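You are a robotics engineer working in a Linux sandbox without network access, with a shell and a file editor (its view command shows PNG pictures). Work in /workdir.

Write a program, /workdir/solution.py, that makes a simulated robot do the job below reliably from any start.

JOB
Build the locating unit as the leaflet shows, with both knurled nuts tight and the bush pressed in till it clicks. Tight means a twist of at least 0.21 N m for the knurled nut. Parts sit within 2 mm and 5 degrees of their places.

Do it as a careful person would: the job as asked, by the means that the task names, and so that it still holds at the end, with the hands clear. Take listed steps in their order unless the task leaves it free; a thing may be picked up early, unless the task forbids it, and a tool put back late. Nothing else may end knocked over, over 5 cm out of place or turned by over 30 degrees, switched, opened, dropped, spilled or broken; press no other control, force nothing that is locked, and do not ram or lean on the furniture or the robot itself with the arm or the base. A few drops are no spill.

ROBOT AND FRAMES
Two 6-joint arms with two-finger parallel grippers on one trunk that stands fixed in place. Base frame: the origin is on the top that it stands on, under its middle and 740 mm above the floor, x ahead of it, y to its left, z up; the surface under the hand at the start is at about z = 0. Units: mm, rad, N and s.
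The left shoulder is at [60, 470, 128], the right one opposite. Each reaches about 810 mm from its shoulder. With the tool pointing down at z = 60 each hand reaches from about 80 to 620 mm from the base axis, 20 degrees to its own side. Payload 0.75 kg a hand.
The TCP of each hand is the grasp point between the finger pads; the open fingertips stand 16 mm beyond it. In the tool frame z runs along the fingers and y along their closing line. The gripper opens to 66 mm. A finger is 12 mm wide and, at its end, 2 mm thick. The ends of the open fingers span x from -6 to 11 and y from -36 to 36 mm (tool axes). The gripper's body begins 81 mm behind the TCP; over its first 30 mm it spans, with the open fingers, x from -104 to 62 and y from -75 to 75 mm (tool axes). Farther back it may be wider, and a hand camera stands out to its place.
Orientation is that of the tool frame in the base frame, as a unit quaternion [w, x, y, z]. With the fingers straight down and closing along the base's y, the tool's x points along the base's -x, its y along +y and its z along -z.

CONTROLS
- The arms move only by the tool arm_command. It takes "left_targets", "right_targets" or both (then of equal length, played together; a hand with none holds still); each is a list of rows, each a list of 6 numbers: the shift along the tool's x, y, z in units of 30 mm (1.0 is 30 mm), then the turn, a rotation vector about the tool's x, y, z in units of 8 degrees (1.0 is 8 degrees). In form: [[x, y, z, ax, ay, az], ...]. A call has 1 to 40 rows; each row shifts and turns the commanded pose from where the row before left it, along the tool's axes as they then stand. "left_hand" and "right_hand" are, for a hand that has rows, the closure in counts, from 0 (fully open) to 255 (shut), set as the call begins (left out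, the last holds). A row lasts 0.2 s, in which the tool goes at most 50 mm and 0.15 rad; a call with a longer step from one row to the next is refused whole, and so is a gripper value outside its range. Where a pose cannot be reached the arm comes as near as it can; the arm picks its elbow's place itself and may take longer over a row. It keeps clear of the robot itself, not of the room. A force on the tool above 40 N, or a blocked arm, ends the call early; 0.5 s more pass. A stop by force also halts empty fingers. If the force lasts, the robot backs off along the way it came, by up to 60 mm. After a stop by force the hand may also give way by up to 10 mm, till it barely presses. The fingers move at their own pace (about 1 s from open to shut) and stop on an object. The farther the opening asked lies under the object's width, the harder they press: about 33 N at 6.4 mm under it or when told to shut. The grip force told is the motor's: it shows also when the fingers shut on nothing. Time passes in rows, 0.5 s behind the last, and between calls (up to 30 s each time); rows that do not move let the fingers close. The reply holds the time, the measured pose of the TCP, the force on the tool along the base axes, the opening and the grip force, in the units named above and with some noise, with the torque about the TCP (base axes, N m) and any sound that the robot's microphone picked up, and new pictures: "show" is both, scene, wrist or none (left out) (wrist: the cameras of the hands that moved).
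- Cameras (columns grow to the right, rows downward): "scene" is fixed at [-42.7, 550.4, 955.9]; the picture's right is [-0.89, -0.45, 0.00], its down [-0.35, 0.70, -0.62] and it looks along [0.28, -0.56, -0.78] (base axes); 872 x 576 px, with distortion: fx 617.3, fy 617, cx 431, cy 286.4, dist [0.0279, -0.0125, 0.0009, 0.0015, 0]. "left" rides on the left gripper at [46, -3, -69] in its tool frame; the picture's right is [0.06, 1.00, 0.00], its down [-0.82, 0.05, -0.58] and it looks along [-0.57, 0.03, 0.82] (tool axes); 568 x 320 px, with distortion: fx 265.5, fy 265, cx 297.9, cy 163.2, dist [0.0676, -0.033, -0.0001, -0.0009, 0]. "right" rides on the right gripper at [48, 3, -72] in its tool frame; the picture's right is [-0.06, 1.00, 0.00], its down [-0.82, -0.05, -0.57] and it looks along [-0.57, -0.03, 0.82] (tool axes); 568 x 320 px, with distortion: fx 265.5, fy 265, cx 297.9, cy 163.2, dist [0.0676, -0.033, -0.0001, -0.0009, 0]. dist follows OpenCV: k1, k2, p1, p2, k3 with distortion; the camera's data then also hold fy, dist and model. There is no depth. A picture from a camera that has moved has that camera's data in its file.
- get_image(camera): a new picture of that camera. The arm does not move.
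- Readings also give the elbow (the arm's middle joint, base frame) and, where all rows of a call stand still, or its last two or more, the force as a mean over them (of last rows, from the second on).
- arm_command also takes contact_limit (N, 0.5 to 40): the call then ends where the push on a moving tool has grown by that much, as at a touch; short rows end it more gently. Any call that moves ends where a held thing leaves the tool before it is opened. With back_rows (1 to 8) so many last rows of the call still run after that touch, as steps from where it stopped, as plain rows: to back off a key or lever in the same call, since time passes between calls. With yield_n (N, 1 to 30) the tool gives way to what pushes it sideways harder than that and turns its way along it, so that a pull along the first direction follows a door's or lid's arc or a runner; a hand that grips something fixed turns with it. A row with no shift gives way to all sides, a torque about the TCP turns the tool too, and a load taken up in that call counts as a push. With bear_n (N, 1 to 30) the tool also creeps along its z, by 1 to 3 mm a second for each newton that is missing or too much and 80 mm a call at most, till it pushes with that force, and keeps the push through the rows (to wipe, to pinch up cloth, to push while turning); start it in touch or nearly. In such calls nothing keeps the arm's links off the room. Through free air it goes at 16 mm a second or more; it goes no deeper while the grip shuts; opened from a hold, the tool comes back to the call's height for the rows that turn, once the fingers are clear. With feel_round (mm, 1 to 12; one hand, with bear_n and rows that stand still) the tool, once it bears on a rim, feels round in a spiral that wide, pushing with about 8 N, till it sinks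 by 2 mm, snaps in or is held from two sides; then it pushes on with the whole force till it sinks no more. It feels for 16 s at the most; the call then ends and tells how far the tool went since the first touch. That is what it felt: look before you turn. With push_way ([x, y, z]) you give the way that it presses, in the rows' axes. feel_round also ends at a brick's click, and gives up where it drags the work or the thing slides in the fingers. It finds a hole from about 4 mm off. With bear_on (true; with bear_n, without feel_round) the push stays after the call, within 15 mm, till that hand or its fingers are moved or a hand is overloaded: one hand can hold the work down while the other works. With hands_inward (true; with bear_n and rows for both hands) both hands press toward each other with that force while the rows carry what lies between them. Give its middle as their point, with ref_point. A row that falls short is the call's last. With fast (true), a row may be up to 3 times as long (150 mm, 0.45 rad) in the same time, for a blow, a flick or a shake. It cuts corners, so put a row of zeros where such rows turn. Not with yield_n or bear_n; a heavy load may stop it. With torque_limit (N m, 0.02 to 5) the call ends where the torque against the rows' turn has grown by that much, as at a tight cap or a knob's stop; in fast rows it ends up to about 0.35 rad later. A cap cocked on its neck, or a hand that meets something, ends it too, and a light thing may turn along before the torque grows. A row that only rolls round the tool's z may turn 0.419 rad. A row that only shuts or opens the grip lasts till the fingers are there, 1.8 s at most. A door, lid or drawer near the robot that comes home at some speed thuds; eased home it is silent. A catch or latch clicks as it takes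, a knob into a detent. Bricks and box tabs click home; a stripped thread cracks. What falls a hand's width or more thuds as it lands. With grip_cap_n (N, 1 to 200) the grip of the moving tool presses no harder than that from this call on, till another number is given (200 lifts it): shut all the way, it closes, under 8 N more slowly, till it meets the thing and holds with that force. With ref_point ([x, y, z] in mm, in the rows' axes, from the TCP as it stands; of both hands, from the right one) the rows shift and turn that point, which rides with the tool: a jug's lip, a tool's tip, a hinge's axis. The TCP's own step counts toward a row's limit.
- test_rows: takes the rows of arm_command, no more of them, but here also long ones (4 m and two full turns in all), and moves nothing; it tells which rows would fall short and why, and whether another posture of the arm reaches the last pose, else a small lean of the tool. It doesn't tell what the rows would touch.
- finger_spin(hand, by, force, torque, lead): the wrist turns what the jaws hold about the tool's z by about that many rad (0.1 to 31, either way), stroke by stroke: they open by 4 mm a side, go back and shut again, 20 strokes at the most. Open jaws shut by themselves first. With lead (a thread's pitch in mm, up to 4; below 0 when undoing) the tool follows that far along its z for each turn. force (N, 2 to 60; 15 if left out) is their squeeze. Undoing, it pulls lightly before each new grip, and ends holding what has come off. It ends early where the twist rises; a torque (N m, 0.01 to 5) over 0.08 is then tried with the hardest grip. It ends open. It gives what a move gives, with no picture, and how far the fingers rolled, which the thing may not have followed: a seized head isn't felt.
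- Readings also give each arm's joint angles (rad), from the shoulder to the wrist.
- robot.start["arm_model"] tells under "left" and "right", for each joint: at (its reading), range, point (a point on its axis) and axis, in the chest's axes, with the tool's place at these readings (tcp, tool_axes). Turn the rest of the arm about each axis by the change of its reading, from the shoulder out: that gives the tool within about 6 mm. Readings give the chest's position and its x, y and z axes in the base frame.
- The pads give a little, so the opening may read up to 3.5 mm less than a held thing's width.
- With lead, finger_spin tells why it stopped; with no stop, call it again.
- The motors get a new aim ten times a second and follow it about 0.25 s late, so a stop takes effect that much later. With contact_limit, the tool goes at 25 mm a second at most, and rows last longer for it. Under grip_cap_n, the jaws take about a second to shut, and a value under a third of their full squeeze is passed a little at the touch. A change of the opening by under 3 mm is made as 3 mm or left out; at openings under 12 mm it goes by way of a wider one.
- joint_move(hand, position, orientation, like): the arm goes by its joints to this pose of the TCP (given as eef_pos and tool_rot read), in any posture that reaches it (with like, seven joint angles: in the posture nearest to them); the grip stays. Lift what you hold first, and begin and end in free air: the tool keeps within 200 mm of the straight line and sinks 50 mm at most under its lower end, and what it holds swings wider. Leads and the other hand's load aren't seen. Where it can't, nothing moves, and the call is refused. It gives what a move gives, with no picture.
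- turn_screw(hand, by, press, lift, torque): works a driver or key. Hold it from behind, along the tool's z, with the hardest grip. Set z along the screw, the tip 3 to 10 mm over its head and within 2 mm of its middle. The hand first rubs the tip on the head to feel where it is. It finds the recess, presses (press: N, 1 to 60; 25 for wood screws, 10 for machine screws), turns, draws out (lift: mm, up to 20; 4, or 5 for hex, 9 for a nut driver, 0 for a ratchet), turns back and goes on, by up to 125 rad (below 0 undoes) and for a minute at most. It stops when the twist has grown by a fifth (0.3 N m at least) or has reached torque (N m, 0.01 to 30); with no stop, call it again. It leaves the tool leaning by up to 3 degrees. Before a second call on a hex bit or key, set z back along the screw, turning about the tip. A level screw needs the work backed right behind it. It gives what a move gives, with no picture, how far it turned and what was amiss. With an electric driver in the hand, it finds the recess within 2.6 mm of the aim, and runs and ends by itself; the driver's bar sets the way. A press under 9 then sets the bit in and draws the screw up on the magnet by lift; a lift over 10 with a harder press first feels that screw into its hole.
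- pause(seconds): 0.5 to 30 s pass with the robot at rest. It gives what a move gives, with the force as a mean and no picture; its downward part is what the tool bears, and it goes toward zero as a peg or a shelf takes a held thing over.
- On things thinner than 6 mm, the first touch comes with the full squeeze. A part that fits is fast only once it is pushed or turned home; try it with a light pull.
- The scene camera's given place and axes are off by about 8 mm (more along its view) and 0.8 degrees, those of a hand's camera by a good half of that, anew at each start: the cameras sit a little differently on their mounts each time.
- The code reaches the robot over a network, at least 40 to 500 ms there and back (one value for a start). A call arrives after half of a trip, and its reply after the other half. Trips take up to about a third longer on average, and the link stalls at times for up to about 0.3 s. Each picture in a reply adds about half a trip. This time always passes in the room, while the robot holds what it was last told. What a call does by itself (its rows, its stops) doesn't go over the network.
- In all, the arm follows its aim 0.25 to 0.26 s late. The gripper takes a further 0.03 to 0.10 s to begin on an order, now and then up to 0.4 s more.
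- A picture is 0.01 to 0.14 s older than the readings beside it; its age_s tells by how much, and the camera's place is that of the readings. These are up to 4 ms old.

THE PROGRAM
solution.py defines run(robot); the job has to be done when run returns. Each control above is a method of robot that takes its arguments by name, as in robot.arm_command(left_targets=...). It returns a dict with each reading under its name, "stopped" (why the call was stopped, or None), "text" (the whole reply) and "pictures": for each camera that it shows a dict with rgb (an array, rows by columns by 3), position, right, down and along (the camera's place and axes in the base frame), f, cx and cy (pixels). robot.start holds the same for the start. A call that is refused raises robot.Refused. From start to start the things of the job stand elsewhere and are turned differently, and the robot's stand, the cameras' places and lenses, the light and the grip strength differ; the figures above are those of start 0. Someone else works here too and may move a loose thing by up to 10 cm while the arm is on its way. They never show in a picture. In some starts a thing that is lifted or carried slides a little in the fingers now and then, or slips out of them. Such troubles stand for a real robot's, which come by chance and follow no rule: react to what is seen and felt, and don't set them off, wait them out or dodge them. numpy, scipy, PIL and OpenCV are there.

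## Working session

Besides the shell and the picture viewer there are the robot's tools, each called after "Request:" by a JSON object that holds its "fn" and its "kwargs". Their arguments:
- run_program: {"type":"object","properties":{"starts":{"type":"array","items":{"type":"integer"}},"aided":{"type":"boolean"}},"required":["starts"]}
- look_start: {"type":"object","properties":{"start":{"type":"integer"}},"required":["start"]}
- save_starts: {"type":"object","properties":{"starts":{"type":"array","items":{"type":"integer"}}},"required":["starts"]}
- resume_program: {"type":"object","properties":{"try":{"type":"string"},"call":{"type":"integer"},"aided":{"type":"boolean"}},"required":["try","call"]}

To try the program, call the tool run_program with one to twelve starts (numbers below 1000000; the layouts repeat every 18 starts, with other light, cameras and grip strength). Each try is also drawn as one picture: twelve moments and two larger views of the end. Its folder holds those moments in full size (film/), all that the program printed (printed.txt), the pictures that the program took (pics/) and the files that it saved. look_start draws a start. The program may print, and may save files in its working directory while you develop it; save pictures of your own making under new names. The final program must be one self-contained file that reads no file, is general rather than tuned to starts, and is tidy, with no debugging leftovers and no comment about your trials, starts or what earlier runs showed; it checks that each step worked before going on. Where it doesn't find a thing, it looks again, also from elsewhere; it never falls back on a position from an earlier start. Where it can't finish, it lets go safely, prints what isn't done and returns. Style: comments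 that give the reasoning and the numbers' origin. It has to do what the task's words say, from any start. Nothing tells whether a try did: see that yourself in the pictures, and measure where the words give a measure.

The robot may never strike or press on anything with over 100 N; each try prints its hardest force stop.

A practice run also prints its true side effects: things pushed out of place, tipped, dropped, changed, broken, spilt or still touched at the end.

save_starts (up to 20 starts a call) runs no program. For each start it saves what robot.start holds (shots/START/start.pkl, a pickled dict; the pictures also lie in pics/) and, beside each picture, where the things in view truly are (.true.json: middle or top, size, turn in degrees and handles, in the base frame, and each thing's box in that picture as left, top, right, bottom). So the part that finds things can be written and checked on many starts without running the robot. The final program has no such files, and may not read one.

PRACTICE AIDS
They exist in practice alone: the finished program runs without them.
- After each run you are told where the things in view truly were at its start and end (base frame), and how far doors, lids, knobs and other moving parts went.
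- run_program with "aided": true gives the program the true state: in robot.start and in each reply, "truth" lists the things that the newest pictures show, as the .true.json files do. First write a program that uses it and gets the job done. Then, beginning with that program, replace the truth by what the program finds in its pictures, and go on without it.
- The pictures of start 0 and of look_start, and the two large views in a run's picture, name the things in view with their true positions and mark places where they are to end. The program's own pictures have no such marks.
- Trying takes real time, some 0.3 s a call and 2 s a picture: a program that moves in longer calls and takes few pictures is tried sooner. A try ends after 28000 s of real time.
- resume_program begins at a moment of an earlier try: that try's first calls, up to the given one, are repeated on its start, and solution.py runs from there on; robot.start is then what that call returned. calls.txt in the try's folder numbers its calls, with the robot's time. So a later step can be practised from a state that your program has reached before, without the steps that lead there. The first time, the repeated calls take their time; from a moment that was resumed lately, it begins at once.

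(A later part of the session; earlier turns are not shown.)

Request:
{"fn": "run_program", "kwargs": {"starts": [40,47,48,49,50,51,52,53,54,55,56,57], "aided": true}}

```text
start 40: the program ran to its end; ended at 2446 s after 454 calls; force stops 0; side effects: none; picture: runs/021_start40/film.png
truly, at the start (base frame, mm): riser block middle [125.0, 180.0, 15.0], turned -95.0 degrees; blue shim middle [405.0, 439.0, 23.0], turned -90.0 degrees; red shim middle [255.0, 439.0, 22.0], turned -90.0 degrees; pin retainer middle [357.0, 266.0, 7.0], turned -46.0 degrees; dowel middle [250.0, -156.0, 38.0], turned 99.0 degrees; thick washer middle [279.0, -339.0, 36.0], turned 99.0 degrees; dowel middle [259.0, -215.0, 38.0], turned 99.0 degrees; thick washer middle [205.0, -350.0, 36.0], turned 99.0 degrees; rest ring middle [128.0, 25.0, 6.0], turned 78.0 degrees; bullet nose pin middle [310.0, -58.0, 37.0], turned -101.0 degrees; knurled nut middle [174.0, -158.0, 32.0], turned 99.0 degrees; knurled nut middle [184.0, -222.0, 32.0], turned 99.0 degrees; pin bush middle [195.0, -286.0, 31.0], turned 99.0 degrees; leaflet middle [544.0, 97.0, 133.0], turned -92.0 degrees; parts board middle [224.0, -246.0, 19.0], turned -81.0 degrees; green shim middle [330.0, 439.0, 22.0], turned -90.0 degrees
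truly, at the end (base frame, mm): riser block middle [240.0, 50.0, 39.0], turned -90.0 degrees; blue shim middle [240.0, 50.0, 57.0], turned -90.0 degrees; red shim middle [240.0, 50.0, 61.0], turned -90.0 degrees; pin retainer middle [240.0, 51.0, 69.0], turned -90.0 degrees; dowel middle [240.0, 24.0, 37.0], turned -34.0 degrees; thick washer middle [279.0, -339.0, 36.0], turned 99.0 degrees; dowel middle [240.0, 76.0, 37.0], turned -41.0 degrees; thick washer middle [205.0, -350.0, 36.0], turned 99.0 degrees; rest ring middle [128.0, 25.0, 6.0], turned 78.0 degrees; bullet nose pin middle [310.0, -58.0, 37.0], turned -101.0 degrees; knurled nut middle [174.0, -158.0, 32.0], turned 99.0 degrees; knurled nut middle [184.0, -222.0, 32.0], turned 99.0 degrees; pin bush middle [195.0, -286.0, 31.0], turned 99.0 degrees; green shim middle [330.0, 439.0, 22.0], turned -90.0 degrees; shim rest middle [330.0, 439.0, 10.0], turned -90.0 degrees
[143] prepared at 1092 s ['nut', 'bush', 'washer', 'dowel']
[315] REFUSED joint_move it found no way there; nothing moved
[449] STOPPED a washer was not found
[454] cpu 521 s

start 47: the program ran to its end; ended at 1356 s after 499 calls; force stops 0; side effects: none; picture: runs/021_start47/film.png
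truly, at the start (base frame, mm): riser block middle [265.0, 218.0, 15.0], turned -26.0 degrees; blue shim middle [354.0, 456.0, 23.0], turned -76.0 degrees; red shim middle [208.0, 420.0, 22.0], turned -76.0 degrees; pin retainer middle [139.0, 59.0, 7.0], turned 136.0 degrees; dowel middle [392.0, -183.0, 38.0], turned 87.0 degrees; thick washer middle [381.0, -367.0, 36.0], turned 87.0 degrees; dowel middle [389.0, -243.0, 38.0], turned 87.0 degrees; thick washer middle [306.0, -363.0, 36.0], turned 87.0 degrees; rest ring middle [418.0, 105.0, 6.0], turned -122.0 degrees; bullet nose pin middle [162.0, -271.0, 37.0], turned -118.0 degrees; knurled nut middle [318.0, -168.0, 32.0], turned 87.0 degrees; knurled nut middle [314.0, -233.0, 32.0], turned 87.0 degrees; pin bush middle [310.0, -298.0, 31.0], turned 87.0 degrees; parts board middle [347.0, -265.0, 19.0], turned -93.0 degrees; leaflet middle [591.0, 37.0, 133.0], turned -88.0 degrees; folding rule middle [640.0, -400.0, 17.0], turned -84.0 degrees
truly, at the end (base frame, mm): riser block middle [290.0, 51.0, 39.0], turned -90.0 degrees; blue shim middle [290.0, 50.0, 57.0], turned -90.0 degrees; red shim middle [290.0, 50.0, 60.0], turned 90.0 degrees; pin retainer middle [291.0, 50.0, 69.0], turned 90.0 degrees; dowel middle [290.0, 24.0, 37.0], turned -34.0 degrees; thick washer middle [290.0, 2.0, 78.0], turned 134.0 degrees; dowel middle [290.0, 76.0, 37.0], turned -34.0 degrees; rest ring middle [291.0, 50.0, 86.0], turned -133.0 degrees; bullet nose pin middle [290.0, 50.0, 102.0], turned 122.0 degrees; knurled nut middle [290.0, 98.0, 90.0], turned 124.0 degrees; knurled nut middle [290.0, 2.0, 90.0], turned -43.0 degrees; pin bush middle [291.0, 50.0, 72.0], turned -44.0 degrees; green shim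 middle [281.0, 438.0, 22.0], turned -76.0 degrees; shim rest middle [281.0, 438.0, 10.0], turned -76.0 degrees; parts board middle [347.0, -265.0, 19.0], turned -93.0 degrees
[65] prepared at 330 s []
[472] pin: it is not where it was
[496] ALL DONE at 1346 s
[499] cpu 73 s

start 48: the program ran to its end; ended at 1249 s after 419 calls; force stops 0; side effects: none; picture: runs/021_start48/film.png
truly, at the start (base frame, mm): riser block middle [151.0, 67.0, 15.0], turned 171.0 degrees; blue shim middle [460.0, 380.0, 23.0], turned -106.0 degrees; red shim middle [316.0, 420.0, 22.0], turned -106.0 degrees; pin retainer middle [105.0, 252.0, 7.0], turned 36.0 degrees; dowel middle [309.0, -153.0, 38.0], turned 110.0 degrees; thick washer middle [372.0, -327.0, 36.0], turned 110.0 degrees; dowel middle [329.0, -210.0, 38.0], turned 110.0 degrees; thick washer middle [301.0, -353.0, 36.0], turned 110.0 degrees; rest ring middle [431.0, -23.0, 6.0], turned -112.0 degrees; bullet nose pin middle [507.0, -243.0, 37.0], turned 125.0 degrees; knurled nut middle [235.0, -169.0, 32.0], turned 110.0 degrees; knurled nut middle [257.0, -230.0, 32.0], turned 110.0 degrees; pin bush middle [279.0, -291.0, 31.0], turned 110.0 degrees; parts board middle [300.0, -247.0, 19.0], turned -70.0 degrees; leaflet middle [602.0, 79.0, 133.0], turned -96.0 degrees; green shim middle [388.0, 400.0, 22.0], turned -106.0 degrees
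truly, at the end (base frame, mm): riser block middle [340.0, 50.0, 39.0], turned 90.0 degrees; blue shim middle [340.0, 50.0, 57.0], turned 90.0 degrees; red shim middle [340.0, 50.0, 60.0], turned 90.0 degrees; pin retainer middle [340.0, 50.0, 69.0], turned -90.0 degrees; dowel middle [340.0, 76.0, 37.0], turned 139.0 degrees; thick washer middle [340.0, 98.0, 78.0], turned -11.0 degrees; thick washer middle [340.0, 2.0, 78.0], turned 9.0 degrees; rest ring middle [340.0, 50.0, 86.0], turned -72.0 degrees; bullet nose pin middle [340.0, 50.0, 102.0], turned 154.0 degrees; knurled nut middle [340.0, 98.0, 90.0], turned -14.0 degrees; knurled nut middle [340.0, 2.0, 90.0], turned -26.0 degrees; green shim middle [388.0, 400.0, 22.0], turned -105.0 degrees; shim rest middle [388.0, 400.0, 10.0], turned -105.0 degrees
[56] prepared at 283 s []
[416] ALL DONE at 1237 s
[419] cpu 57 s

start 49: the program ran to its end; ended at 1079 s after 409 calls; force stops 0; side effects: none; picture: runs/021_start49/film.png
truly, at the start (base frame, mm): riser block middle [254.0, -111.0, 15.0], turned -71.0 degrees; blue shim middle [313.0, 308.0, 23.0], turned -84.0 degrees; red shim middle [164.0, 292.0, 22.0], turned -84.0 degrees; pin retainer middle [418.0, 113.0, 7.0], turned 113.0 degrees; dowel middle [425.0, -243.0, 38.0], turned 90.0 degrees; thick washer middle [426.0, -428.0, 36.0], turned 90.0 degrees; dowel middle [425.0, -303.0, 38.0], turned 90.0 degrees; thick washer middle [351.0, -428.0, 36.0], turned 90.0 degrees; rest ring middle [548.0, -342.0, 6.0], turned 135.0 degrees; bullet nose pin middle [171.0, -232.0, 37.0], turned -140.0 degrees; knurled nut middle [350.0, -233.0, 32.0], turned 90.0 degrees; knurled nut middle [350.0, -298.0, 32.0],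 turned 90.0 degrees; pin bush middle [351.0, -363.0, 31.0], turned 90.0 degrees; parts board middle [385.0, -328.0, 19.0], turned -90.0 degrees; green shim middle [239.0, 300.0, 22.0], turned -84.0 degrees; shim rest middle [239.0, 300.0, 10.0], turned -84.0 degrees
truly, at the end (base frame, mm): riser block middle [340.0, -50.0, 39.0], turned -90.0 degrees; blue shim middle [340.0, -50.0, 57.0], turned 90.0 degrees; red shim middle [340.0, -50.0, 60.0], turned 90.0 degrees; pin retainer middle [341.0, -50.0, 69.0], turned 90.0 degrees; dowel middle [340.0, -24.0, 37.0], turned 141.0 degrees; thick washer middle [340.0, -98.0, 78.0], turned 127.0 degrees; dowel middle [340.0, -76.0, 37.0], turned 149.0 degrees; thick washer middle [340.0, -2.0, 78.0], turned 136.0 degrees; rest ring middle [340.0, -50.0, 86.0], turned -176.0 degrees; bullet nose pin middle [341.0, -50.0, 102.0], turned -141.0 degrees; knurled nut middle [340.0, -2.0, 90.0], turned -46.0 degrees; knurled nut middle [340.0, -98.0, 90.0], turned -37.0 degrees; green shim middle [239.0, 300.0, 22.0], turned -84.0 degrees; parts board middle [385.0, -328.0, 19.0], turned -90.0 degrees; shim rest middle [239.0, 300.0, 10.0], turned -84.0 degrees
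[56] prepared at 265 s []
[406] ALL DONE at 1069 s
[409] cpu 53 s

start 50: the program ran to its end; ended at 1137 s after 421 calls; force stops 0; side effects: none; picture: runs/021_start50/film.png
truly, at the start (base frame, mm): riser block middle [303.0, 259.0, 15.0], turned -172.0 degrees; blue shim middle [374.0, 411.0, 23.0], turned -118.0 degrees; red shim middle [241.0, 481.0, 22.0], turned -118.0 degrees; pin retainer middle [377.0, 27.0, 7.0], turned 73.0 degrees; dowel middle [378.0, -157.0, 38.0], turned 86.0 degrees; thick washer middle [364.0, -342.0, 36.0], turned 86.0 degrees; dowel middle [373.0, -217.0, 38.0], turned 86.0 degrees; thick washer middle [289.0, -336.0, 36.0], turned 86.0 degrees; rest ring middle [125.0, -186.0, 6.0], turned -59.0 degrees; bullet nose pin middle [175.0, -72.0, 37.0], turned -133.0 degrees; knurled nut middle [304.0, -142.0, 32.0], turned 86.0 degrees; knurled nut middle [299.0, -206.0, 32.0], turned 86.0 degrees; pin bush middle [294.0, -271.0, 31.0], turned 86.0 degrees; parts board middle [332.0, -239.0, 19.0], turned -94.0 degrees; leaflet middle [533.0, 68.0, 133.0], turned -91.0 degrees
truly, at the end (base frame, mm): riser block middle [240.0, 50.0, 39.0], turned 90.0 degrees; blue shim middle [240.0, 50.0, 57.0], turned 90.0 degrees; red shim middle [240.0, 50.0, 60.0], turned 90.0 degrees; pin retainer middle [241.0, 50.0, 69.0], turned 90.0 degrees; thick washer middle [240.0, 98.0, 78.0], turned -35.0 degrees; dowel middle [240.0, 24.0, 37.0], turned -34.0 degrees; thick washer middle [240.0, 2.0, 78.0], turned 124.0 degrees; rest ring middle [240.0, 51.0, 86.0], turned -132.0 degrees; bullet nose pin middle [241.0, 50.0, 102.0], turned 147.0 degrees; knurled nut middle [240.0, 2.0, 90.0], turned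 -39.0 degrees; knurled nut middle [240.0, 98.0, 90.0], turned 144.0 degrees; pin bush middle [241.0, 50.0, 72.0], turned -44.0 degrees; green shim middle [307.0, 446.0, 22.0], turned -118.0 degrees; shim rest middle [307.0, 446.0, 10.0], turned -118.0 degrees
[53] prepared at 258 s []
[119] blue shim: the left arm was stopped: stopped in row 18 (left hand): the held thing left the tool; the commanded pose is now the measured one
[418] ALL DONE at 1126 s
[421] cpu 57 s

start 51: the program ran to its end; ended at 824 s after 177 calls; force stops 0; side effects: none; picture: runs/021_start51/film.png
truly, at the start (base frame, mm): riser block middle [219.0, 96.0, 15.0], turned -165.0 degrees; blue shim middle [496.0, 458.0, 23.0], turned -82.0 degrees; red shim middle [347.0, 437.0, 22.0], turned -82.0 degrees; pin retainer middle [234.0, 250.0, 7.0], turned -77.0 degrees; dowel middle [387.0, -145.0, 38.0], turned 80.0 degrees; thick washer middle [355.0, -327.0, 36.0], turned 80.0 degrees; dowel middle [376.0, -204.0, 38.0], turned 80.0 degrees; thick washer middle [281.0, -315.0, 36.0], turned 80.0 degrees; rest ring middle [622.0, -138.0, 6.0], turned 96.0 degrees; bullet nose pin middle [166.0, -9.0, 37.0], turned -4.0 degrees; knurled nut middle [314.0, -122.0, 32.0], turned 80.0 degrees; knurled nut middle [303.0, -187.0, 32.0], turned 80.0 degrees; pin bush middle [292.0, -251.0, 31.0], turned 80.0 degrees; parts board middle [333.0, -222.0, 19.0], turned -100.0 degrees; leaflet middle [538.0, 154.0, 133.0], turned -88.0 degrees; green shim middle [421.0, 448.0, 22.0], turned -82.0 degrees
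truly, at the end (base frame, mm): riser block middle [219.0, 96.0, 15.0], turned -164.0 degrees; blue shim middle [496.0, 458.0, 23.0], turned -82.0 degrees; red shim middle [347.0, 437.0, 22.0], turned -82.0 degrees; pin retainer middle [234.0, 250.0, 7.0], turned -77.0 degrees; dowel middle [338.0, 49.0, 30.0], turned 5.0 degrees; dowel middle [242.0, 49.0, 6.0], turned -8.0 degrees; rest ring middle [622.0, -138.0, 6.0], turned 96.0 degrees; bullet nose pin middle [166.0, -9.0, 37.0], turned -4.0 degrees; knurled nut middle [314.0, -122.0, 32.0], turned 80.0 degrees; knurled nut middle [303.0, -186.0, 32.0], turned 80.0 degrees; pin bush middle [292.0, -251.0, 31.0], turned 80.0 degrees; green shim middle [421.0, 448.0, 22.0], turned -82.0 degrees; shim rest middle [421.0, 448.0, 10.0], turned -82.0 degrees
[64] prepared at 321 s []
[110] dowel: it is not on its seat
[143] dowel: it is not on its seat
[174] STOPPED a dowel was not found
[177] cpu 108 s

start 52: the program ran to its end; ended at 1315 s after 496 calls; force stops 0; side effects: none; picture: runs/021_start52/film.png
truly, at the start (base frame, mm): riser block middle [176.0, 230.0, 15.0], turned -149.0 degrees; blue shim middle [440.0, 451.0, 23.0], turned -106.0 degrees; red shim middle [296.0, 494.0, 22.0], turned -106.0 degrees; pin retainer middle [392.0, 149.0, 7.0], turned -74.0 degrees; dowel middle [312.0, -105.0, 38.0], turned 82.0 degrees; thick washer middle [287.0, -288.0, 36.0], turned 82.0 degrees; dowel middle [304.0, -164.0, 38.0], turned 82.0 degrees; thick washer middle [213.0, -277.0, 36.0], turned 82.0 degrees; bullet nose pin middle [248.0, -10.0, 37.0], turned 157.0 degrees; knurled nut middle [239.0, -84.0, 32.0], turned 82.0 degrees; knurled nut middle [231.0, -149.0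, 32.0], turned 82.0 degrees; pin bush middle [222.0, -213.0, 31.0], turned 82.0 degrees; parts board middle [261.0, -183.0, 19.0], turned -98.0 degrees; leaflet middle [571.0, 62.0, 133.0], turned -96.0 degrees
truly, at the end (base frame, mm): riser block middle [290.0, 100.0, 39.0], turned 90.0 degrees; blue shim middle [290.0, 100.0, 57.0], turned 90.0 degrees; red shim middle [290.0, 100.0, 60.0], turned 90.0 degrees; pin retainer middle [290.0, 100.0, 69.0], turned -90.0 degrees; dowel middle [290.0, 126.0, 37.0], turned 112.0 degrees; thick washer middle [290.0, 148.0, 78.0], turned -47.0 degrees; dowel middle [290.0, 74.0, 37.0], turned -57.0 degrees; thick washer middle [290.0, 52.0, 78.0], turned -59.0 degrees; rest ring middle [290.0, 100.0, 86.0], turned 57.0 degrees; bullet nose pin middle [290.0, 100.0, 102.0], turned 176.0 degrees; knurled nut middle [290.0, 148.0, 90.0], turned 168.0 degrees; knurled nut middle [290.0, 52.0, 90.0], turned 116.0 degrees; green shim middle [368.0, 472.0, 22.0], turned -106.0 degrees; shim rest middle [368.0, 472.0, 10.0], turned -106.0 degrees
[65] prepared at 324 s []
[493] ALL DONE at 1305 s
[496] cpu 66 s

start 53: the program ran to its end; ended at 1247 s after 500 calls; force stops 3, the hardest at 40 N; side effects: none; picture: runs/021_start53/film.png
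truly, at the start (base frame, mm): riser block middle [328.0, 253.0, 15.0], turned 108.0 degrees; blue shim middle [369.0, 438.0, 23.0], turned -77.0 degrees; red shim middle [223.0, 404.0, 22.0], turned -77.0 degrees; pin retainer middle [468.0, 87.0, 7.0], turned -51.0 degrees; dowel middle [458.0, -157.0, 38.0], turned 91.0 degrees; thick washer middle [462.0, -342.0, 36.0], turned 91.0 degrees; dowel middle [459.0, -217.0, 38.0], turned 91.0 degrees; thick washer middle [387.0, -343.0, 36.0], turned 91.0 degrees; rest ring middle [197.0, -46.0, 6.0], turned 1.0 degrees; bullet nose pin middle [165.0, -96.0, 37.0], turned -43.0 degrees; knurled nut middle [383.0, -148.0, 32.0], turned 91.0 degrees; knurled nut middle [384.0, -213.0, 32.0], turned 91.0 degrees; pin bush middle [385.0, -278.0, 31.0], turned 91.0 degrees; parts board middle [420.0, -243.0, 19.0], turned -89.0 degrees; leaflet middle [646.0, 33.0, 133.0], turned -93.0 degrees; green shim middle [296.0, 421.0, 22.0], turned -77.0 degrees
truly, at the end (base frame, mm): riser block middle [340.0, 50.0, 39.0], turned 90.0 degrees; blue shim middle [340.0, 50.0, 57.0], turned -90.0 degrees; red shim middle [340.0, 50.0, 60.0], turned -90.0 degrees; pin retainer middle [341.0, 50.0, 69.0], turned -90.0 degrees; dowel middle [340.0, 76.0, 37.0], turned 145.0 degrees; thick washer middle [340.0, 2.0, 78.0], turned -98.0 degrees; dowel middle [340.0, 24.0, 37.0], turned -35.0 degrees; thick washer middle [340.0, 98.0, 78.0], turned -65.0 degrees; rest ring middle [341.0, 50.0, 86.0], turned 31.0 degrees; bullet nose pin middle [341.0, 51.0, 102.0], turned -133.0 degrees; knurled nut middle [340.0, 98.0, 90.0], turned -21.0 degrees; knurled nut middle [340.0, 2.0, 90.0], turned 12.0 degrees; pin bush middle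 [341.0, 50.0, 72.0], turned -42.0 degrees; green shim middle [296.0, 421.0, 22.0], turned -77.0 degrees; shim rest middle [296.0, 421.0, 10.0], turned -77.0 degrees
[44] prepared at 194 s []
[110] blue shim: the left arm was stopped: stopped in row 7 (left hand): the held thing left the tool; the commanded pose is now the measured one
[168] retainer: the left arm was stopped: stopped in row 3 (left hand): the force on the tool passed its limit at 40 N (the readings are from after the stop); the commanded pose is now the measured one
[171] retainer: the left arm was stopped: stopped in row 4 (left hand): the force on the tool passed its limit at 40 N (the readings are from after the stop); the commanded pose is now the measured one
[174] retainer: the left arm was stopped: stopped in row 3 (left hand): the force on the tool passed its limit at 40 N (the readings are from after the stop); the commanded pose is now the measured one
[310] nut: it is not where it was
[497] ALL DONE at 1237 s
[500] cpu 59 s

start 54: the program ran to its end; ended at 1073 s after 423 calls; force stops 0; side effects: none; picture: runs/021_start54/film.png
truly, at the start (base frame, mm): riser block middle [175.0, -102.0, 15.0], turned 165.0 degrees; blue shim middle [307.0, 351.0, 23.0], turned -60.0 degrees; red shim middle [177.0, 276.0, 22.0], turned -60.0 degrees; pin retainer middle [317.0, 150.0, 7.0], turned -163.0 degrees; dowel middle [442.0, -228.0, 38.0], turned 101.0 degrees; thick washer middle [477.0, -410.0, 36.0], turned 101.0 degrees; dowel middle [454.0, -287.0, 38.0], turned 101.0 degrees; thick washer middle [403.0, -424.0, 36.0], turned 101.0 degrees; rest ring middle [205.0, -12.0, 6.0], turned 122.0 degrees; bullet nose pin middle [317.0, -227.0, 37.0], turned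 113.0 degrees; knurled nut middle [367.0, -232.0, 32.0], turned 101.0 degrees; knurled nut middle [379.0, -296.0, 32.0], turned 101.0 degrees; pin bush middle [391.0, -360.0, 31.0], turned 101.0 degrees; parts board middle [419.0, -319.0, 19.0], turned -79.0 degrees; green shim middle [242.0, 313.0, 22.0], turned -60.0 degrees; shim rest middle [242.0, 313.0, 10.0], turned -60.0 degrees
truly, at the end (base frame, mm): riser block middle [340.0, -50.0, 39.0], turned -90.0 degrees; red shim middle [340.0, -49.0, 60.0], turned -91.0 degrees; pin retainer middle [340.0, -50.0, 69.0], turned -91.0 degrees; dowel middle [340.0, -76.0, 37.0], turned -9.0 degrees; dowel middle [340.0, -24.0, 37.0], turned 162.0 degrees; thick washer middle [340.0, -2.0, 78.0], turned 51.0 degrees; rest ring middle [340.0, -50.0, 86.0], turned 98.0 degrees; bullet nose pin middle [340.0, -49.0, 102.0], turned 123.0 degrees; knurled nut middle [340.0, -2.0, 90.0], turned -23.0 degrees; green shim middle [242.0, 313.0, 22.0], turned -60.0 degrees; shim rest middle [242.0, 313.0, 10.0], turned -60.0 degrees; parts board middle [419.0, -319.0, 19.0], turned -79.0 degrees
[46] prepared at 223 s []
[127] red shim: the left arm was stopped: stopped in row 8 (left hand): the held thing left the tool; the commanded pose is now the measured one
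[420] ALL DONE at 1063 s
[423] cpu 48 s

start 55: the program ran to its end; ended at 1269 s after 537 calls; force stops 0; side effects: none; picture: runs/021_start55/film.png
truly, at the start (base frame, mm): riser block middle [91.0, 143.0, 15.0], turned 129.0 degrees; blue shim middle [355.0, 496.0, 23.0], turned -79.0 degrees; red shim middle [207.0, 468.0, 22.0], turned -79.0 degrees; pin retainer middle [328.0, 305.0, 7.0], turned 101.0 degrees; dowel middle [406.0, -72.0, 38.0], turned 92.0 degrees; thick washer middle [412.0, -257.0, 36.0], turned 92.0 degrees; dowel middle [408.0, -132.0, 38.0], turned 92.0 degrees; thick washer middle [337.0, -260.0, 36.0], turned 92.0 degrees; rest ring middle [449.0, -369.0, 6.0], turned 89.0 degrees; bullet nose pin middle [121.0, 33.0, 37.0], turned -101.0 degrees; knurled nut middle [331.0, -65.0, 32.0], turned 92.0 degrees; knurled nut middle [333.0, -130.0, 32.0], turned 92.0 degrees; pin bush middle [335.0, -195.0, 31.0], turned 92.0 degrees; parts board middle [369.0, -159.0, 19.0], turned -88.0 degrees; leaflet middle [646.0, 146.0, 133.0], turned -95.0 degrees; green shim middle [281.0, 482.0, 22.0], turned -79.0 degrees
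truly, at the end (base frame, mm): riser block middle [340.0, 100.0, 39.0], turned -90.0 degrees; blue shim middle [340.0, 100.0, 57.0], turned -90.0 degrees; red shim middle [340.0, 100.0, 60.0], turned 90.0 degrees; pin retainer middle [340.0, 100.0, 69.0], turned 90.0 degrees; dowel middle [340.0, 126.0, 37.0], turned -123.0 degrees; thick washer middle [340.0, 52.0, 78.0], turned -27.0 degrees; dowel middle [340.0, 74.0, 37.0], turned 11.0 degrees; thick washer middle [340.0, 148.0, 78.0], turned -20.0 degrees; rest ring middle [340.0, 100.0, 86.0], turned -12.0 degrees; bullet nose pin middle [340.0, 100.0, 102.0], turned -1.0 degrees; knurled nut middle [340.0, 148.0, 90.0], turned -20.0 degrees; knurled nut middle [340.0, 52.0, 90.0], turned -24.0 degrees; green shim middle [281.0, 482.0, 22.0], turned -79.0 degrees; shim rest middle [281.0, 482.0, 10.0], turned -79.0 degrees
[55] prepared at 255 s []
[234] retainer: the left arm was stopped: stopped in row 7 (left hand): the held thing left the tool; the commanded pose is now the measured one
[451] bush: it is not where it was
[534] ALL DONE at 1260 s
[537] cpu 69 s

start 56: the program ran to its end; ended at 1177 s after 430 calls; force stops 0; side effects: none; picture: runs/021_start56/film.png
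truly, at the start (base frame, mm): riser block middle [413.0, 294.0, 15.0], turned -117.0 degrees; blue shim middle [402.0, 509.0, 23.0], turned -65.0 degrees; red shim middle [267.0, 446.0, 22.0], turned -65.0 degrees; pin retainer middle [146.0, 116.0, 7.0], turned 77.0 degrees; dowel middle [204.0, -102.0, 38.0], turned 121.0 degrees; thick washer middle [299.0, -261.0, 36.0], turned 121.0 degrees; dowel middle [235.0, -154.0, 38.0], turned 121.0 degrees; thick washer middle [235.0, -299.0, 36.0], turned 121.0 degrees; rest ring middle [409.0, -359.0, 6.0], turned 103.0 degrees; bullet nose pin middle [456.0, 108.0, 37.0], turned -69.0 degrees; knurled nut middle [134.0, -132.0, 32.0], turned 121.0 degrees; knurled nut middle [168.0, -188.0, 32.0], turned 121.0 degrees; pin bush middle [202.0, -244.0, 31.0], turned 121.0 degrees; parts board middle [213.0, -196.0, 19.0], turned -59.0 degrees; leaflet middle [599.0, 165.0, 133.0], turned -95.0 degrees; green shim middle [335.0, 477.0, 22.0], turned -65.0 degrees
truly, at the end (base frame, mm): riser block middle [290.0, 100.0, 39.0], turned 90.0 degrees; blue shim middle [290.0, 100.0, 57.0], turned -90.0 degrees; red shim middle [290.0, 100.0, 60.0], turned -90.0 degrees; pin retainer middle [290.0, 101.0, 69.0], turned -90.0 degrees; dowel middle [290.0, 126.0, 37.0], turned -51.0 degrees; thick washer middle [290.0, 52.0, 78.0], turned -7.0 degrees; thick washer middle [290.0, 148.0, 78.0], turned -17.0 degrees; rest ring middle [291.0, 101.0, 86.0], turned -8.0 degrees; bullet nose pin middle [290.0, 101.0, 102.0], turned -89.0 degrees; knurled nut middle [290.0, 52.0, 90.0], turned 13.0 degrees; knurled nut middle [290.0, 148.0, 90.0], turned -3.0 degrees; green shim middle [335.0, 477.0, 22.0], turned -65.0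 degrees; shim rest middle [335.0, 477.0, 10.0], turned -65.0 degrees
[48] prepared at 224 s []
[93] riser: the left arm was stopped: stopped in row 5 (left hand): the held thing left the tool; the commanded pose is now the measured one
[100] riser: it is not where it was
[427] ALL DONE at 1168 s
[430] cpu 64 s

start 57: the program ran to its end; ended at 1079 s after 393 calls; force stops 0; side effects: none; picture: runs/021_start57/film.png
truly, at the start (base frame, mm): riser block middle [440.0, 56.0, 15.0], turned 112.0 degrees; blue shim middle [485.0, 309.0, 23.0], turned -70.0 degrees; red shim middle [343.0, 259.0, 22.0], turned -70.0 degrees; pin retainer middle [244.0, 97.0, 7.0], turned 4.0 degrees; dowel middle [335.0, -242.0, 38.0], turned 88.0 degrees; thick washer middle [327.0, -427.0, 36.0], turned 88.0 degrees; dowel middle [332.0, -302.0, 38.0], turned 88.0 degrees; thick washer middle [253.0, -424.0, 36.0], turned 88.0 degrees; rest ring middle [171.0, -94.0, 6.0], turned 86.0 degrees; bullet nose pin middle [28.0, -130.0, 37.0], turned -156.0 degrees; knurled nut middle [260.0, -229.0, 32.0], turned 88.0 degrees; knurled nut middle [258.0, -294.0, 32.0], turned 88.0 degrees; pin bush middle [255.0, -359.0, 31.0], turned 88.0 degrees; parts board middle [291.0, -325.0, 19.0], turned -92.0 degrees; green shim middle [414.0, 284.0, 22.0], turned -70.0 degrees; shim rest middle [414.0, 284.0, 10.0], turned -70.0 degrees
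truly, at the end (base frame, mm): riser block middle [340.0, -50.0, 39.0], turned 90.0 degrees; blue shim middle [340.0, -50.0, 57.0], turned 90.0 degrees; red shim middle [340.0, -50.0, 60.0], turned 90.0 degrees; pin retainer middle [340.0, -49.0, 69.0], turned 90.0 degrees; dowel middle [340.0, -24.0, 37.0], turned 132.0 degrees; thick washer middle [340.0, -98.0, 78.0], turned 125.0 degrees; dowel middle [340.0, -76.0, 37.0], turned -22.0 degrees; thick washer middle [340.0, -2.0, 78.0], turned 8.0 degrees; rest ring middle [341.0, -50.0, 86.0], turned 76.0 degrees; bullet nose pin middle [340.0, -50.0, 102.0], turned -167.0 degrees; knurled nut middle [340.0, -2.0, 90.0], turned -61.0 degrees; knurled nut middle [340.0, -98.0, 90.0], turned -63.0 degrees; parts board middle [291.0, -325.0, 19.0], turned -92.0 degrees
[56] prepared at 262 s []
[161] retainer: the left arm was stopped: stopped in row 6 (left hand): the held thing left the tool; the commanded pose is now the measured one
[390] ALL DONE at 1071 s
[393] cpu 54 s
```

```bash
cd /workdir
head -30 runs/021_start40/verbose.txt | cut -c1-180; echo ------; sed -n '/prepared/,$p' runs/021_start51/verbose.txt | cut -c1-190 | head -90
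```

```text
[6 14s]     found base [220.  48.  -0.] up 1.0 aslant False q 0.92 r 0.92 c 1.00 seen 0.86 d 413
[6 14s]     found leaflet [500. 114.   0.] up 1.0 aslant False q 0.98 r 0.98 c 0.92 seen 0.91 d 586
[14 60s]     found board [510. 187.   0.] up 1.0 aslant False q 0.83 r 0.83 c 0.88 seen 0.44 d 660
[52 267s]     found bush [610. 328.  -0.] up 0.2 aslant False q 0.81 r 0.97 c 1.00 seen 0.70 d 254
[53 278s]     missed bush [610. 328.  -0.] q 0.37 seen 1.00 credit 0
[56 320s]     found dowel [185.  92.  -0.] up 0.0 aslant False q 0.83 r 0.62 c 0.62 seen 0.53 d 326
[58 345s]     found bush [ 594. -147.   -0.] up 0.2 aslant False q 0.93 r 0.97 c 1.00 seen 0.61 d 288
[63 399s]     missed dowel [186.  90.   0.] q 0.31 seen 1.00 credit 0
[65 420s]     found dowel [ 260. -220.    0.] up 1.0 aslant False q 0.72 r 0.66 c 0.94 seen 1.00 d 208
[72 497s]     missed bush [ 592. -146.   -0.] q 0.21 seen 0.66 credit 0
[83 616s]     found nut [399. 215.   0.] up 0.0 aslant False q 0.67 r 0.71 c 0.79 seen 0.90 d 236
[83 616s]     found dowel [224. 129.  25.] up 0.0 aslant False q 0.88 r 0.64 c 1.00 seen 0.48 d 176
[93 705s]     missed dowel [226. 132.  25.] q 0.56 seen 0.96 credit 0
[94 718s]     missed nut [399. 218.   0.] q 0.28 seen 0.53 credit 0
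[95 731s]     found bush [616. 341.  -0.] up 0.2 aslant False q 0.94 r 0.98 c 1.00 seen 0.58 d 284
[106 822s]     found nut [361. 265.  -0.] up 1.0 aslant False q 0.71 r 0.72 c 0.54 seen 1.00 d 233
[118 918s]     missed nut [361. 265.  -0.] q 0.42 seen 0.89 credit 0
[124 984s]     missed bush [616. 341.  -0.] q 0.23 seen 1.00 credit 0
[125 991s]     found riser [133. 182.  -0.] up 1.0 aslant False q 0.92 r 0.92 c 1.00 seen 0.44 d 259
[125 991s]     found pin [314. -62.  -0.] up 1.0 aslant False q 0.66 r 0.60 c 0.99 seen 0.94 d 279
[127 1002s]     found retainer [368. 264.   0.] up 1.0 aslant False q 0.73 r 0.73 c 0.92 seen 0.94 d 321
[127 1002s]     found ring [133.  26.   0.] up 1.0 aslant False q 0.94 r 0.98 c 1.00 seen 0.90 d 334
[135 1053s]     found green shim [342. 439.  20.] up 1.0 aslant False q 0.75 r 0.75 c 1.00 seen 0.98 d 304
[135 1053s]     found red shim [265. 438.  20.] up 1.0 aslant False q 0.94 r 0.94 c 1.00 seen 0.79 d 262
[141 1082s]     found blue shim [417. 436.  20.] up 1.0 aslant False q 0.86 r 0.86 c 1.00 seen 0.46 d 305
[142 1089s]     missed green shim [341. 438.  20.] q 0.93 seen 0.60 credit 1
[143 1092s]   base@245,48,0 | wall@245,48,0 | leaflet -12,-4,0 | board 304,426,-2 | dowel 0,-3,-4 | riser 7,-1,-0 | pin 4,-4,0 | retainer 9,-3,0 | ring 5,-1,0 | green shim 9,-3,1 |
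[143 1092s]   left [ 1.  -0.4  0.1 -3.9 -2.2  8.3] [ 48.5  -4.8 -74.5]
[143 1092s]   right [-1.5 -0.4  0.7  1.4  0.4  5.8] [ 49.5   5.1 -83.1]
[143 1092s] prepared at 1092 s ['nut', 'bush', 'washer', 'dowel']
------
[64 321s] prepared at 321 s []
[64 321s] == checkpoint dowel
[64 321s]   dowel: right arm, lean 20, cost 2.8, shift 0.0 
[75 357s]     over the seat, off by [ -1.04   0.08 -11.42] mm [-0.06  0.93 -0.02] deg [0. 0.]
[76 360s]     over the seat, off by [-0.23 -1.21 -1.26] mm [ 0.15 -0.19  0.02] deg [0. 0.]
[77 364s]     over the seat, off by [-1.32 -0.2  -0.67] mm [0.02 0.06 0.02] deg [0. 0.]
[78 367s]     over the seat, off by [ 0.65  2.89 -2.25] mm [0.37 0.13 0.31] deg [0. 0.]
[79 371s]     over the seat, off by [ 0.14 -0.66  1.36] mm [ 0.08 -0.09 -0.14] deg [0. 0.]
[80 373s]     lowered to 19.0, lag 4.56, off [ 3.32 -1.13] [9.5, 14.3, 13.5]
[81 376s]     pecked at [1.5 0. ], lag 4.58
[82 378s]     pecked at [-1.5  0. ], lag 4.23
[83 380s]     pecked at [0.8 1.3], lag 3.38
[84 382s]     lowered to 9.0, lag 12.75, off [ 5.45 -1.29] [0.9, 5.6, 12.6]
[85 386s]     pecked at [2.2 1.3], lag 12.37
[86 389s]     pecked at [-0.7  1.3], lag 10.49
[87 392s]     pecked at [1.5 2.6], lag 8.18
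[88 394s]     pecked at [-0.  0.], lag 6.32
[89 397s]     pecked at [0.  2.6], lag 6.13
[90 399s]     pecked at [1.5 0. ], lag 4.53
[91 401s]     lowered to 2.5, lag 9.91, off [ 3.18 -1.89] [-1.7, -0.7, 9.9]
[92 404s]     pecked at [3. 0.], lag 7.80
[93 405s]     held part unseen q 0.37 c 0.42 seen 0.48
[93 405s]     end: part at [ 3.17 -3.7   6.61 -0.   -0.01 -0.  ]
[95 412s]     held part unseen q 0.44 c 0.39 seen 0.79
[95 412s]     over the seat, off by [-0.74  0.94 -1.67] mm [0.03 0.14 0.1 ] deg [0. 0.]
[96 415s]     over the seat, off by [1.59 1.52 3.16] mm [ 0.13 -0.02 -0.07] deg [0. 0.]
[97 419s]     held part unseen q 0.43 c 0.39 seen 0.75
[97 419s]     over the seat, off by [-1.03 -2.21 -3.61] mm [-0.07 -0.13 -0.12] deg [0. 0.]
[98 422s]     held part unseen q 0.49 c 0.37 seen 0.75
[98 422s]     over the seat, off by [0.52 0.67 0.21] mm [-0.02 -0.09  0.04] deg [0. 0.]
[99 424s]     lowered to 19.0, lag 0.48, off [0.01 0.87] [-3.8, -7.8, 2.2]
[100 426s]     lowered to 9.0, lag -0.21, off [0.17 1.08] [3.5, 6.6, 7.8]
[101 428s]     lowered to 2.5, lag 5.07, off [1.97 0.91] [2.4, 5.7, 8.0]
[102 429s]     held part unseen q 0.31 c 0.45 seen 0.46
[102 429s]     end: part at [ 2.01  1.13  3.65 -0.   -0.   -0.  ]
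[104 433s]     not seen on its seat
[106 448s]     not seen on its seat
[107 454s]     seated at [-0.74 -2.82  5.75] [-4.6  1.3 -0. ]
[109 466s]     not seen on its seat
[110 471s]     not seen on its seat
[110 471s] dowel: it is not on its seat
[114 488s]     found dowel [327.  52.  24.] up 0.0 aslant False q 0.94 r 0.69 c 0.96 seen 0.76 d 222
[115 496s]   dowel: right arm, lean -20, cost 5.3, shift 0.0 
[126 536s]     over the seat, off by [-4.72  1.01  5.95] mm [ 0.09  0.91 -0.03] deg [0. 0.]
[127 539s]     SLID 0 [-2.55  0.13  1.72  0.03  0.01 -0.  ] rims 0.22 -> 0.88 q 0.71 seen 0.48
[127 539s]     over the seat, off by [-5.76  2.57  6.91] mm [ 1.8   1.6  -0.09] deg [0. 0.]
[128 543s]     over the seat, off by [ 0.22 -0.82 -5.58] mm [-0.24 -0.97  0.09] deg [0. 0.]
[129 545s]     lowered to 19.0, lag 3.58, off [-2.02 -1.03] [9.0, 15.8, 15.6]
[130 547s]     pecked at [1.5 0. ], lag 2.88
[131 548s]     lowered to 9.0, lag 10.68, off [-4.78 -0.79] [7.7, 14.9, 17.4]
[132 551s]     pecked at [3. 0.], lag 7.15
[133 554s]     pecked at [0. 0.], lag -3.10
[134 555s]     lowered to 2.5, lag 1.81, off [ 2.19 -1.68] [1.6, 4.9, 8.2]
[135 556s]     held part unseen q 0.13 c 0.90 seen 0.35
[135 556s]     end: part at [ 2.27 -1.74  0.23  0.   -0.01  0.  ]
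[137 561s]     seated at [ 0.25 -1.65  6.04] [-2.4  2.7 -0. ]
[139 575s]     not seen on its seat
[140 582s]     not seen on its seat
[142 594s]     not seen on its seat
[143 599s]     not seen on its seat
[143 599s] dowel: it is not on its seat
[147 616s]     missed dowel [327.  52.  24.] q 0.19 seen 0.99 credit 1
[147 616s]     found dowel [235.  49.  -0.] up 0.0 aslant False q 0.66 r 0.75 c 0.56 seen 0.70 d 214
[148 624s]     missed dowel [327.  52.  24.] q 0.22 seen 1.00 credit 0
[149 627s]     missed dowel [235.  49.  -0.] q 0.48 seen 0.71 credit 0
[151 638s]     found dowel [332.  34.  24.] up 0.0 aslant False q 0.80 r 1.00 c 0.72 seen 0.57 d 243
[152 651s]     found dowel [234.  49.   0.] up 0.0 aslant False q 0.66 r 1.00 c 0.54 seen 0.51 d 207
[154 661s]     missed dowel [331.  36.  24.] q 0.56 seen 0.84 credit 1
[154 661s]     missed dowel [234.  49.   0.] q 0.51 seen 0.68 credit 0
[155 666s]     missed dowel [331.  36.  24.] q 0.52 seen 0.94 credit 0
[155 666s]     found dowel [468. -77.   0.] up 0.0 aslant False q 0.85 r 0.63 c 0.45 seen 0.48 d 247
[156 678s]     found dowel [234.  50.  -0.] up 0.0 aslant False q 0.83 r 0.94 c 0.57 seen 0.58 d 346
[158 692s]     missed dowel [468. -78.   0.] q 0.07 seen 0.95 credit 0
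[160 704s]     missed dowel [234.  50.  -0.] q 0.49 seen 0.69 credit 0
[161 712s]     found dowel [330.  50.  24.] up 0.0 aslant False q 0.93 r 0.64 c 0.86 seen 0.67 d 191
[173 805s]     found dowel [360. 120.  24.] up 0.0 aslant False q 0.71 r 0.91 c 1.00 seen 0.40 d 226
[174 814s]     missed dowel [360. 120.  24.] q 0.26 seen 1.00 credit 0
[174 814s] STOPPED a dowel was not found
[177 824s] cpu 108 s
```

```bash
cd /workdir && awk -F'[][ ]' '$2>=160 && $2<=190' runs/021_start53/verbose.txt | cut -c1-200; cat dev/lg.py; cat dev/ovs.py
```

```text
[168 488s]    !! arm_command stopped in row 3 (left hand): the force on the tool passed its limit at 40 N (the readings are from after the stop); the commanded pose is now the measured one stopped in 
[168 488s] retainer: the left arm was stopped: stopped in row 3 (left hand): the force on the tool passed its limit at 40 N (the readings are from after the stop); the commanded pose is now the measur
[171 493s]    !! arm_command stopped in row 4 (left hand): the force on the tool passed its limit at 40 N (the readings are from after the stop); the commanded pose is now the measured one stopped in 
[171 493s] retainer: the left arm was stopped: stopped in row 4 (left hand): the force on the tool passed its limit at 40 N (the readings are from after the stop); the commanded pose is now the measur
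[174 497s]    !! arm_command stopped in row 3 (left hand): the force on the tool passed its limit at 40 N (the readings are from after the stop); the commanded pose is now the measured one stopped in 
[174 497s] retainer: the left arm was stopped: stopped in row 3 (left hand): the force on the tool passed its limit at 40 N (the readings are from after the stop); the commanded pose is now the measur
[177 504s]     SLID 0 [ 0.11 -0.03  0.79 -0.    0.08 -0.  ] rims 0.47 -> 0.80 q 0.80 seen 0.80
[181 512s]   retainer: left arm, lean 0, cost 0.1, shift 0.0 
import sys,glob; sys.path.insert(0,'/workdir/dev')
import harness as H, numpy as np,re
# lg.py RUN from to hand [kind]
L=H.load(glob.glob(f'/workdir/runs/{sys.argv[1]}*')[0]); a,b,h=int(sys.argv[2]),int(sys.argv[3]),sys.argv[4]
for n,name,kw,r in L:
    if a<=n<=b:
        k={x:(len(y) if 'targets' in x else y) for x,y in kw.items() if x not in('show','like','position','orientation','hand')}
        if isinstance(r,str): print(n,name,k,r); continue
        if h+'_eef_pos' not in r: print(n,name,r['text'][:200]); continue
        odd=[l for l in r['text'].split('\n') if not re.match(r'(time_s|left|right|chest|truth)',l)]
        T=r.get('truth') or []; T=T.get('things',[]) if isinstance(T,dict) else T
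        t=[(t['centre'],t['yaw'],t['tilt']) for t in T if len(sys.argv)>5 and sys.argv[5] in t['name']]
        print(n,'%.0f'%r['time_s'],name[:8],list(k.values()),r[h+'_eef_pos'],'F',r[h+'_contact_force'],'T',r[h+'_wrist_torque'],'w',r[h+'_width'],r[h+'_finger_force'],'q6',r[h+'_joint angles'][6],' / '.join(odd)[:230],t or '')
import sys,glob; sys.path.insert(0,'/workdir/dev')
from dbg import *
# ovs.py RUN start:n start:n ... [s=scale] [c=cols] [crop=x0,y0,x1,y1 in picture px]
o=dict(a.split('=') for a in sys.argv if '=' in a); A=[a for a in sys.argv[1:] if '=' not in a]; ims=[]
for a in A[1:]:
    st,n,*cr=a.split(':'); n=min((int(f[-8:-4]) for f in glob.glob(f'/workdir/runs/{A[0]}_start{st}/ov/*.jpg')),key=lambda k:abs(k-int(n)+.1)); im=cv2.imread(f'/workdir/runs/{A[0]}_start{st}/ov/{int(n):04d}.jpg')[:,:,::-1]
    if cr or 'crop' in o:
        x0,y0,x1,y1=[2*int(x) for x in (cr[0] if cr else o['crop']).split(',')]; im=im[y0:y1,x0:x1]
    im=im.copy(); im[:30,:150]//=3; cv2.putText(im,f'{st}:{n}',(4,24),0,.8,(255,255,0),2)
    s=float(o.get('s',.6)); ims.append(cv2.resize(im,None,fx=s,fy=s,interpolation=cv2.INTER_AREA if s<1 else cv2.INTER_CUBIC))
montage(ims,int(o.get('c',2)),'/workdir/tmp/a.png')
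```

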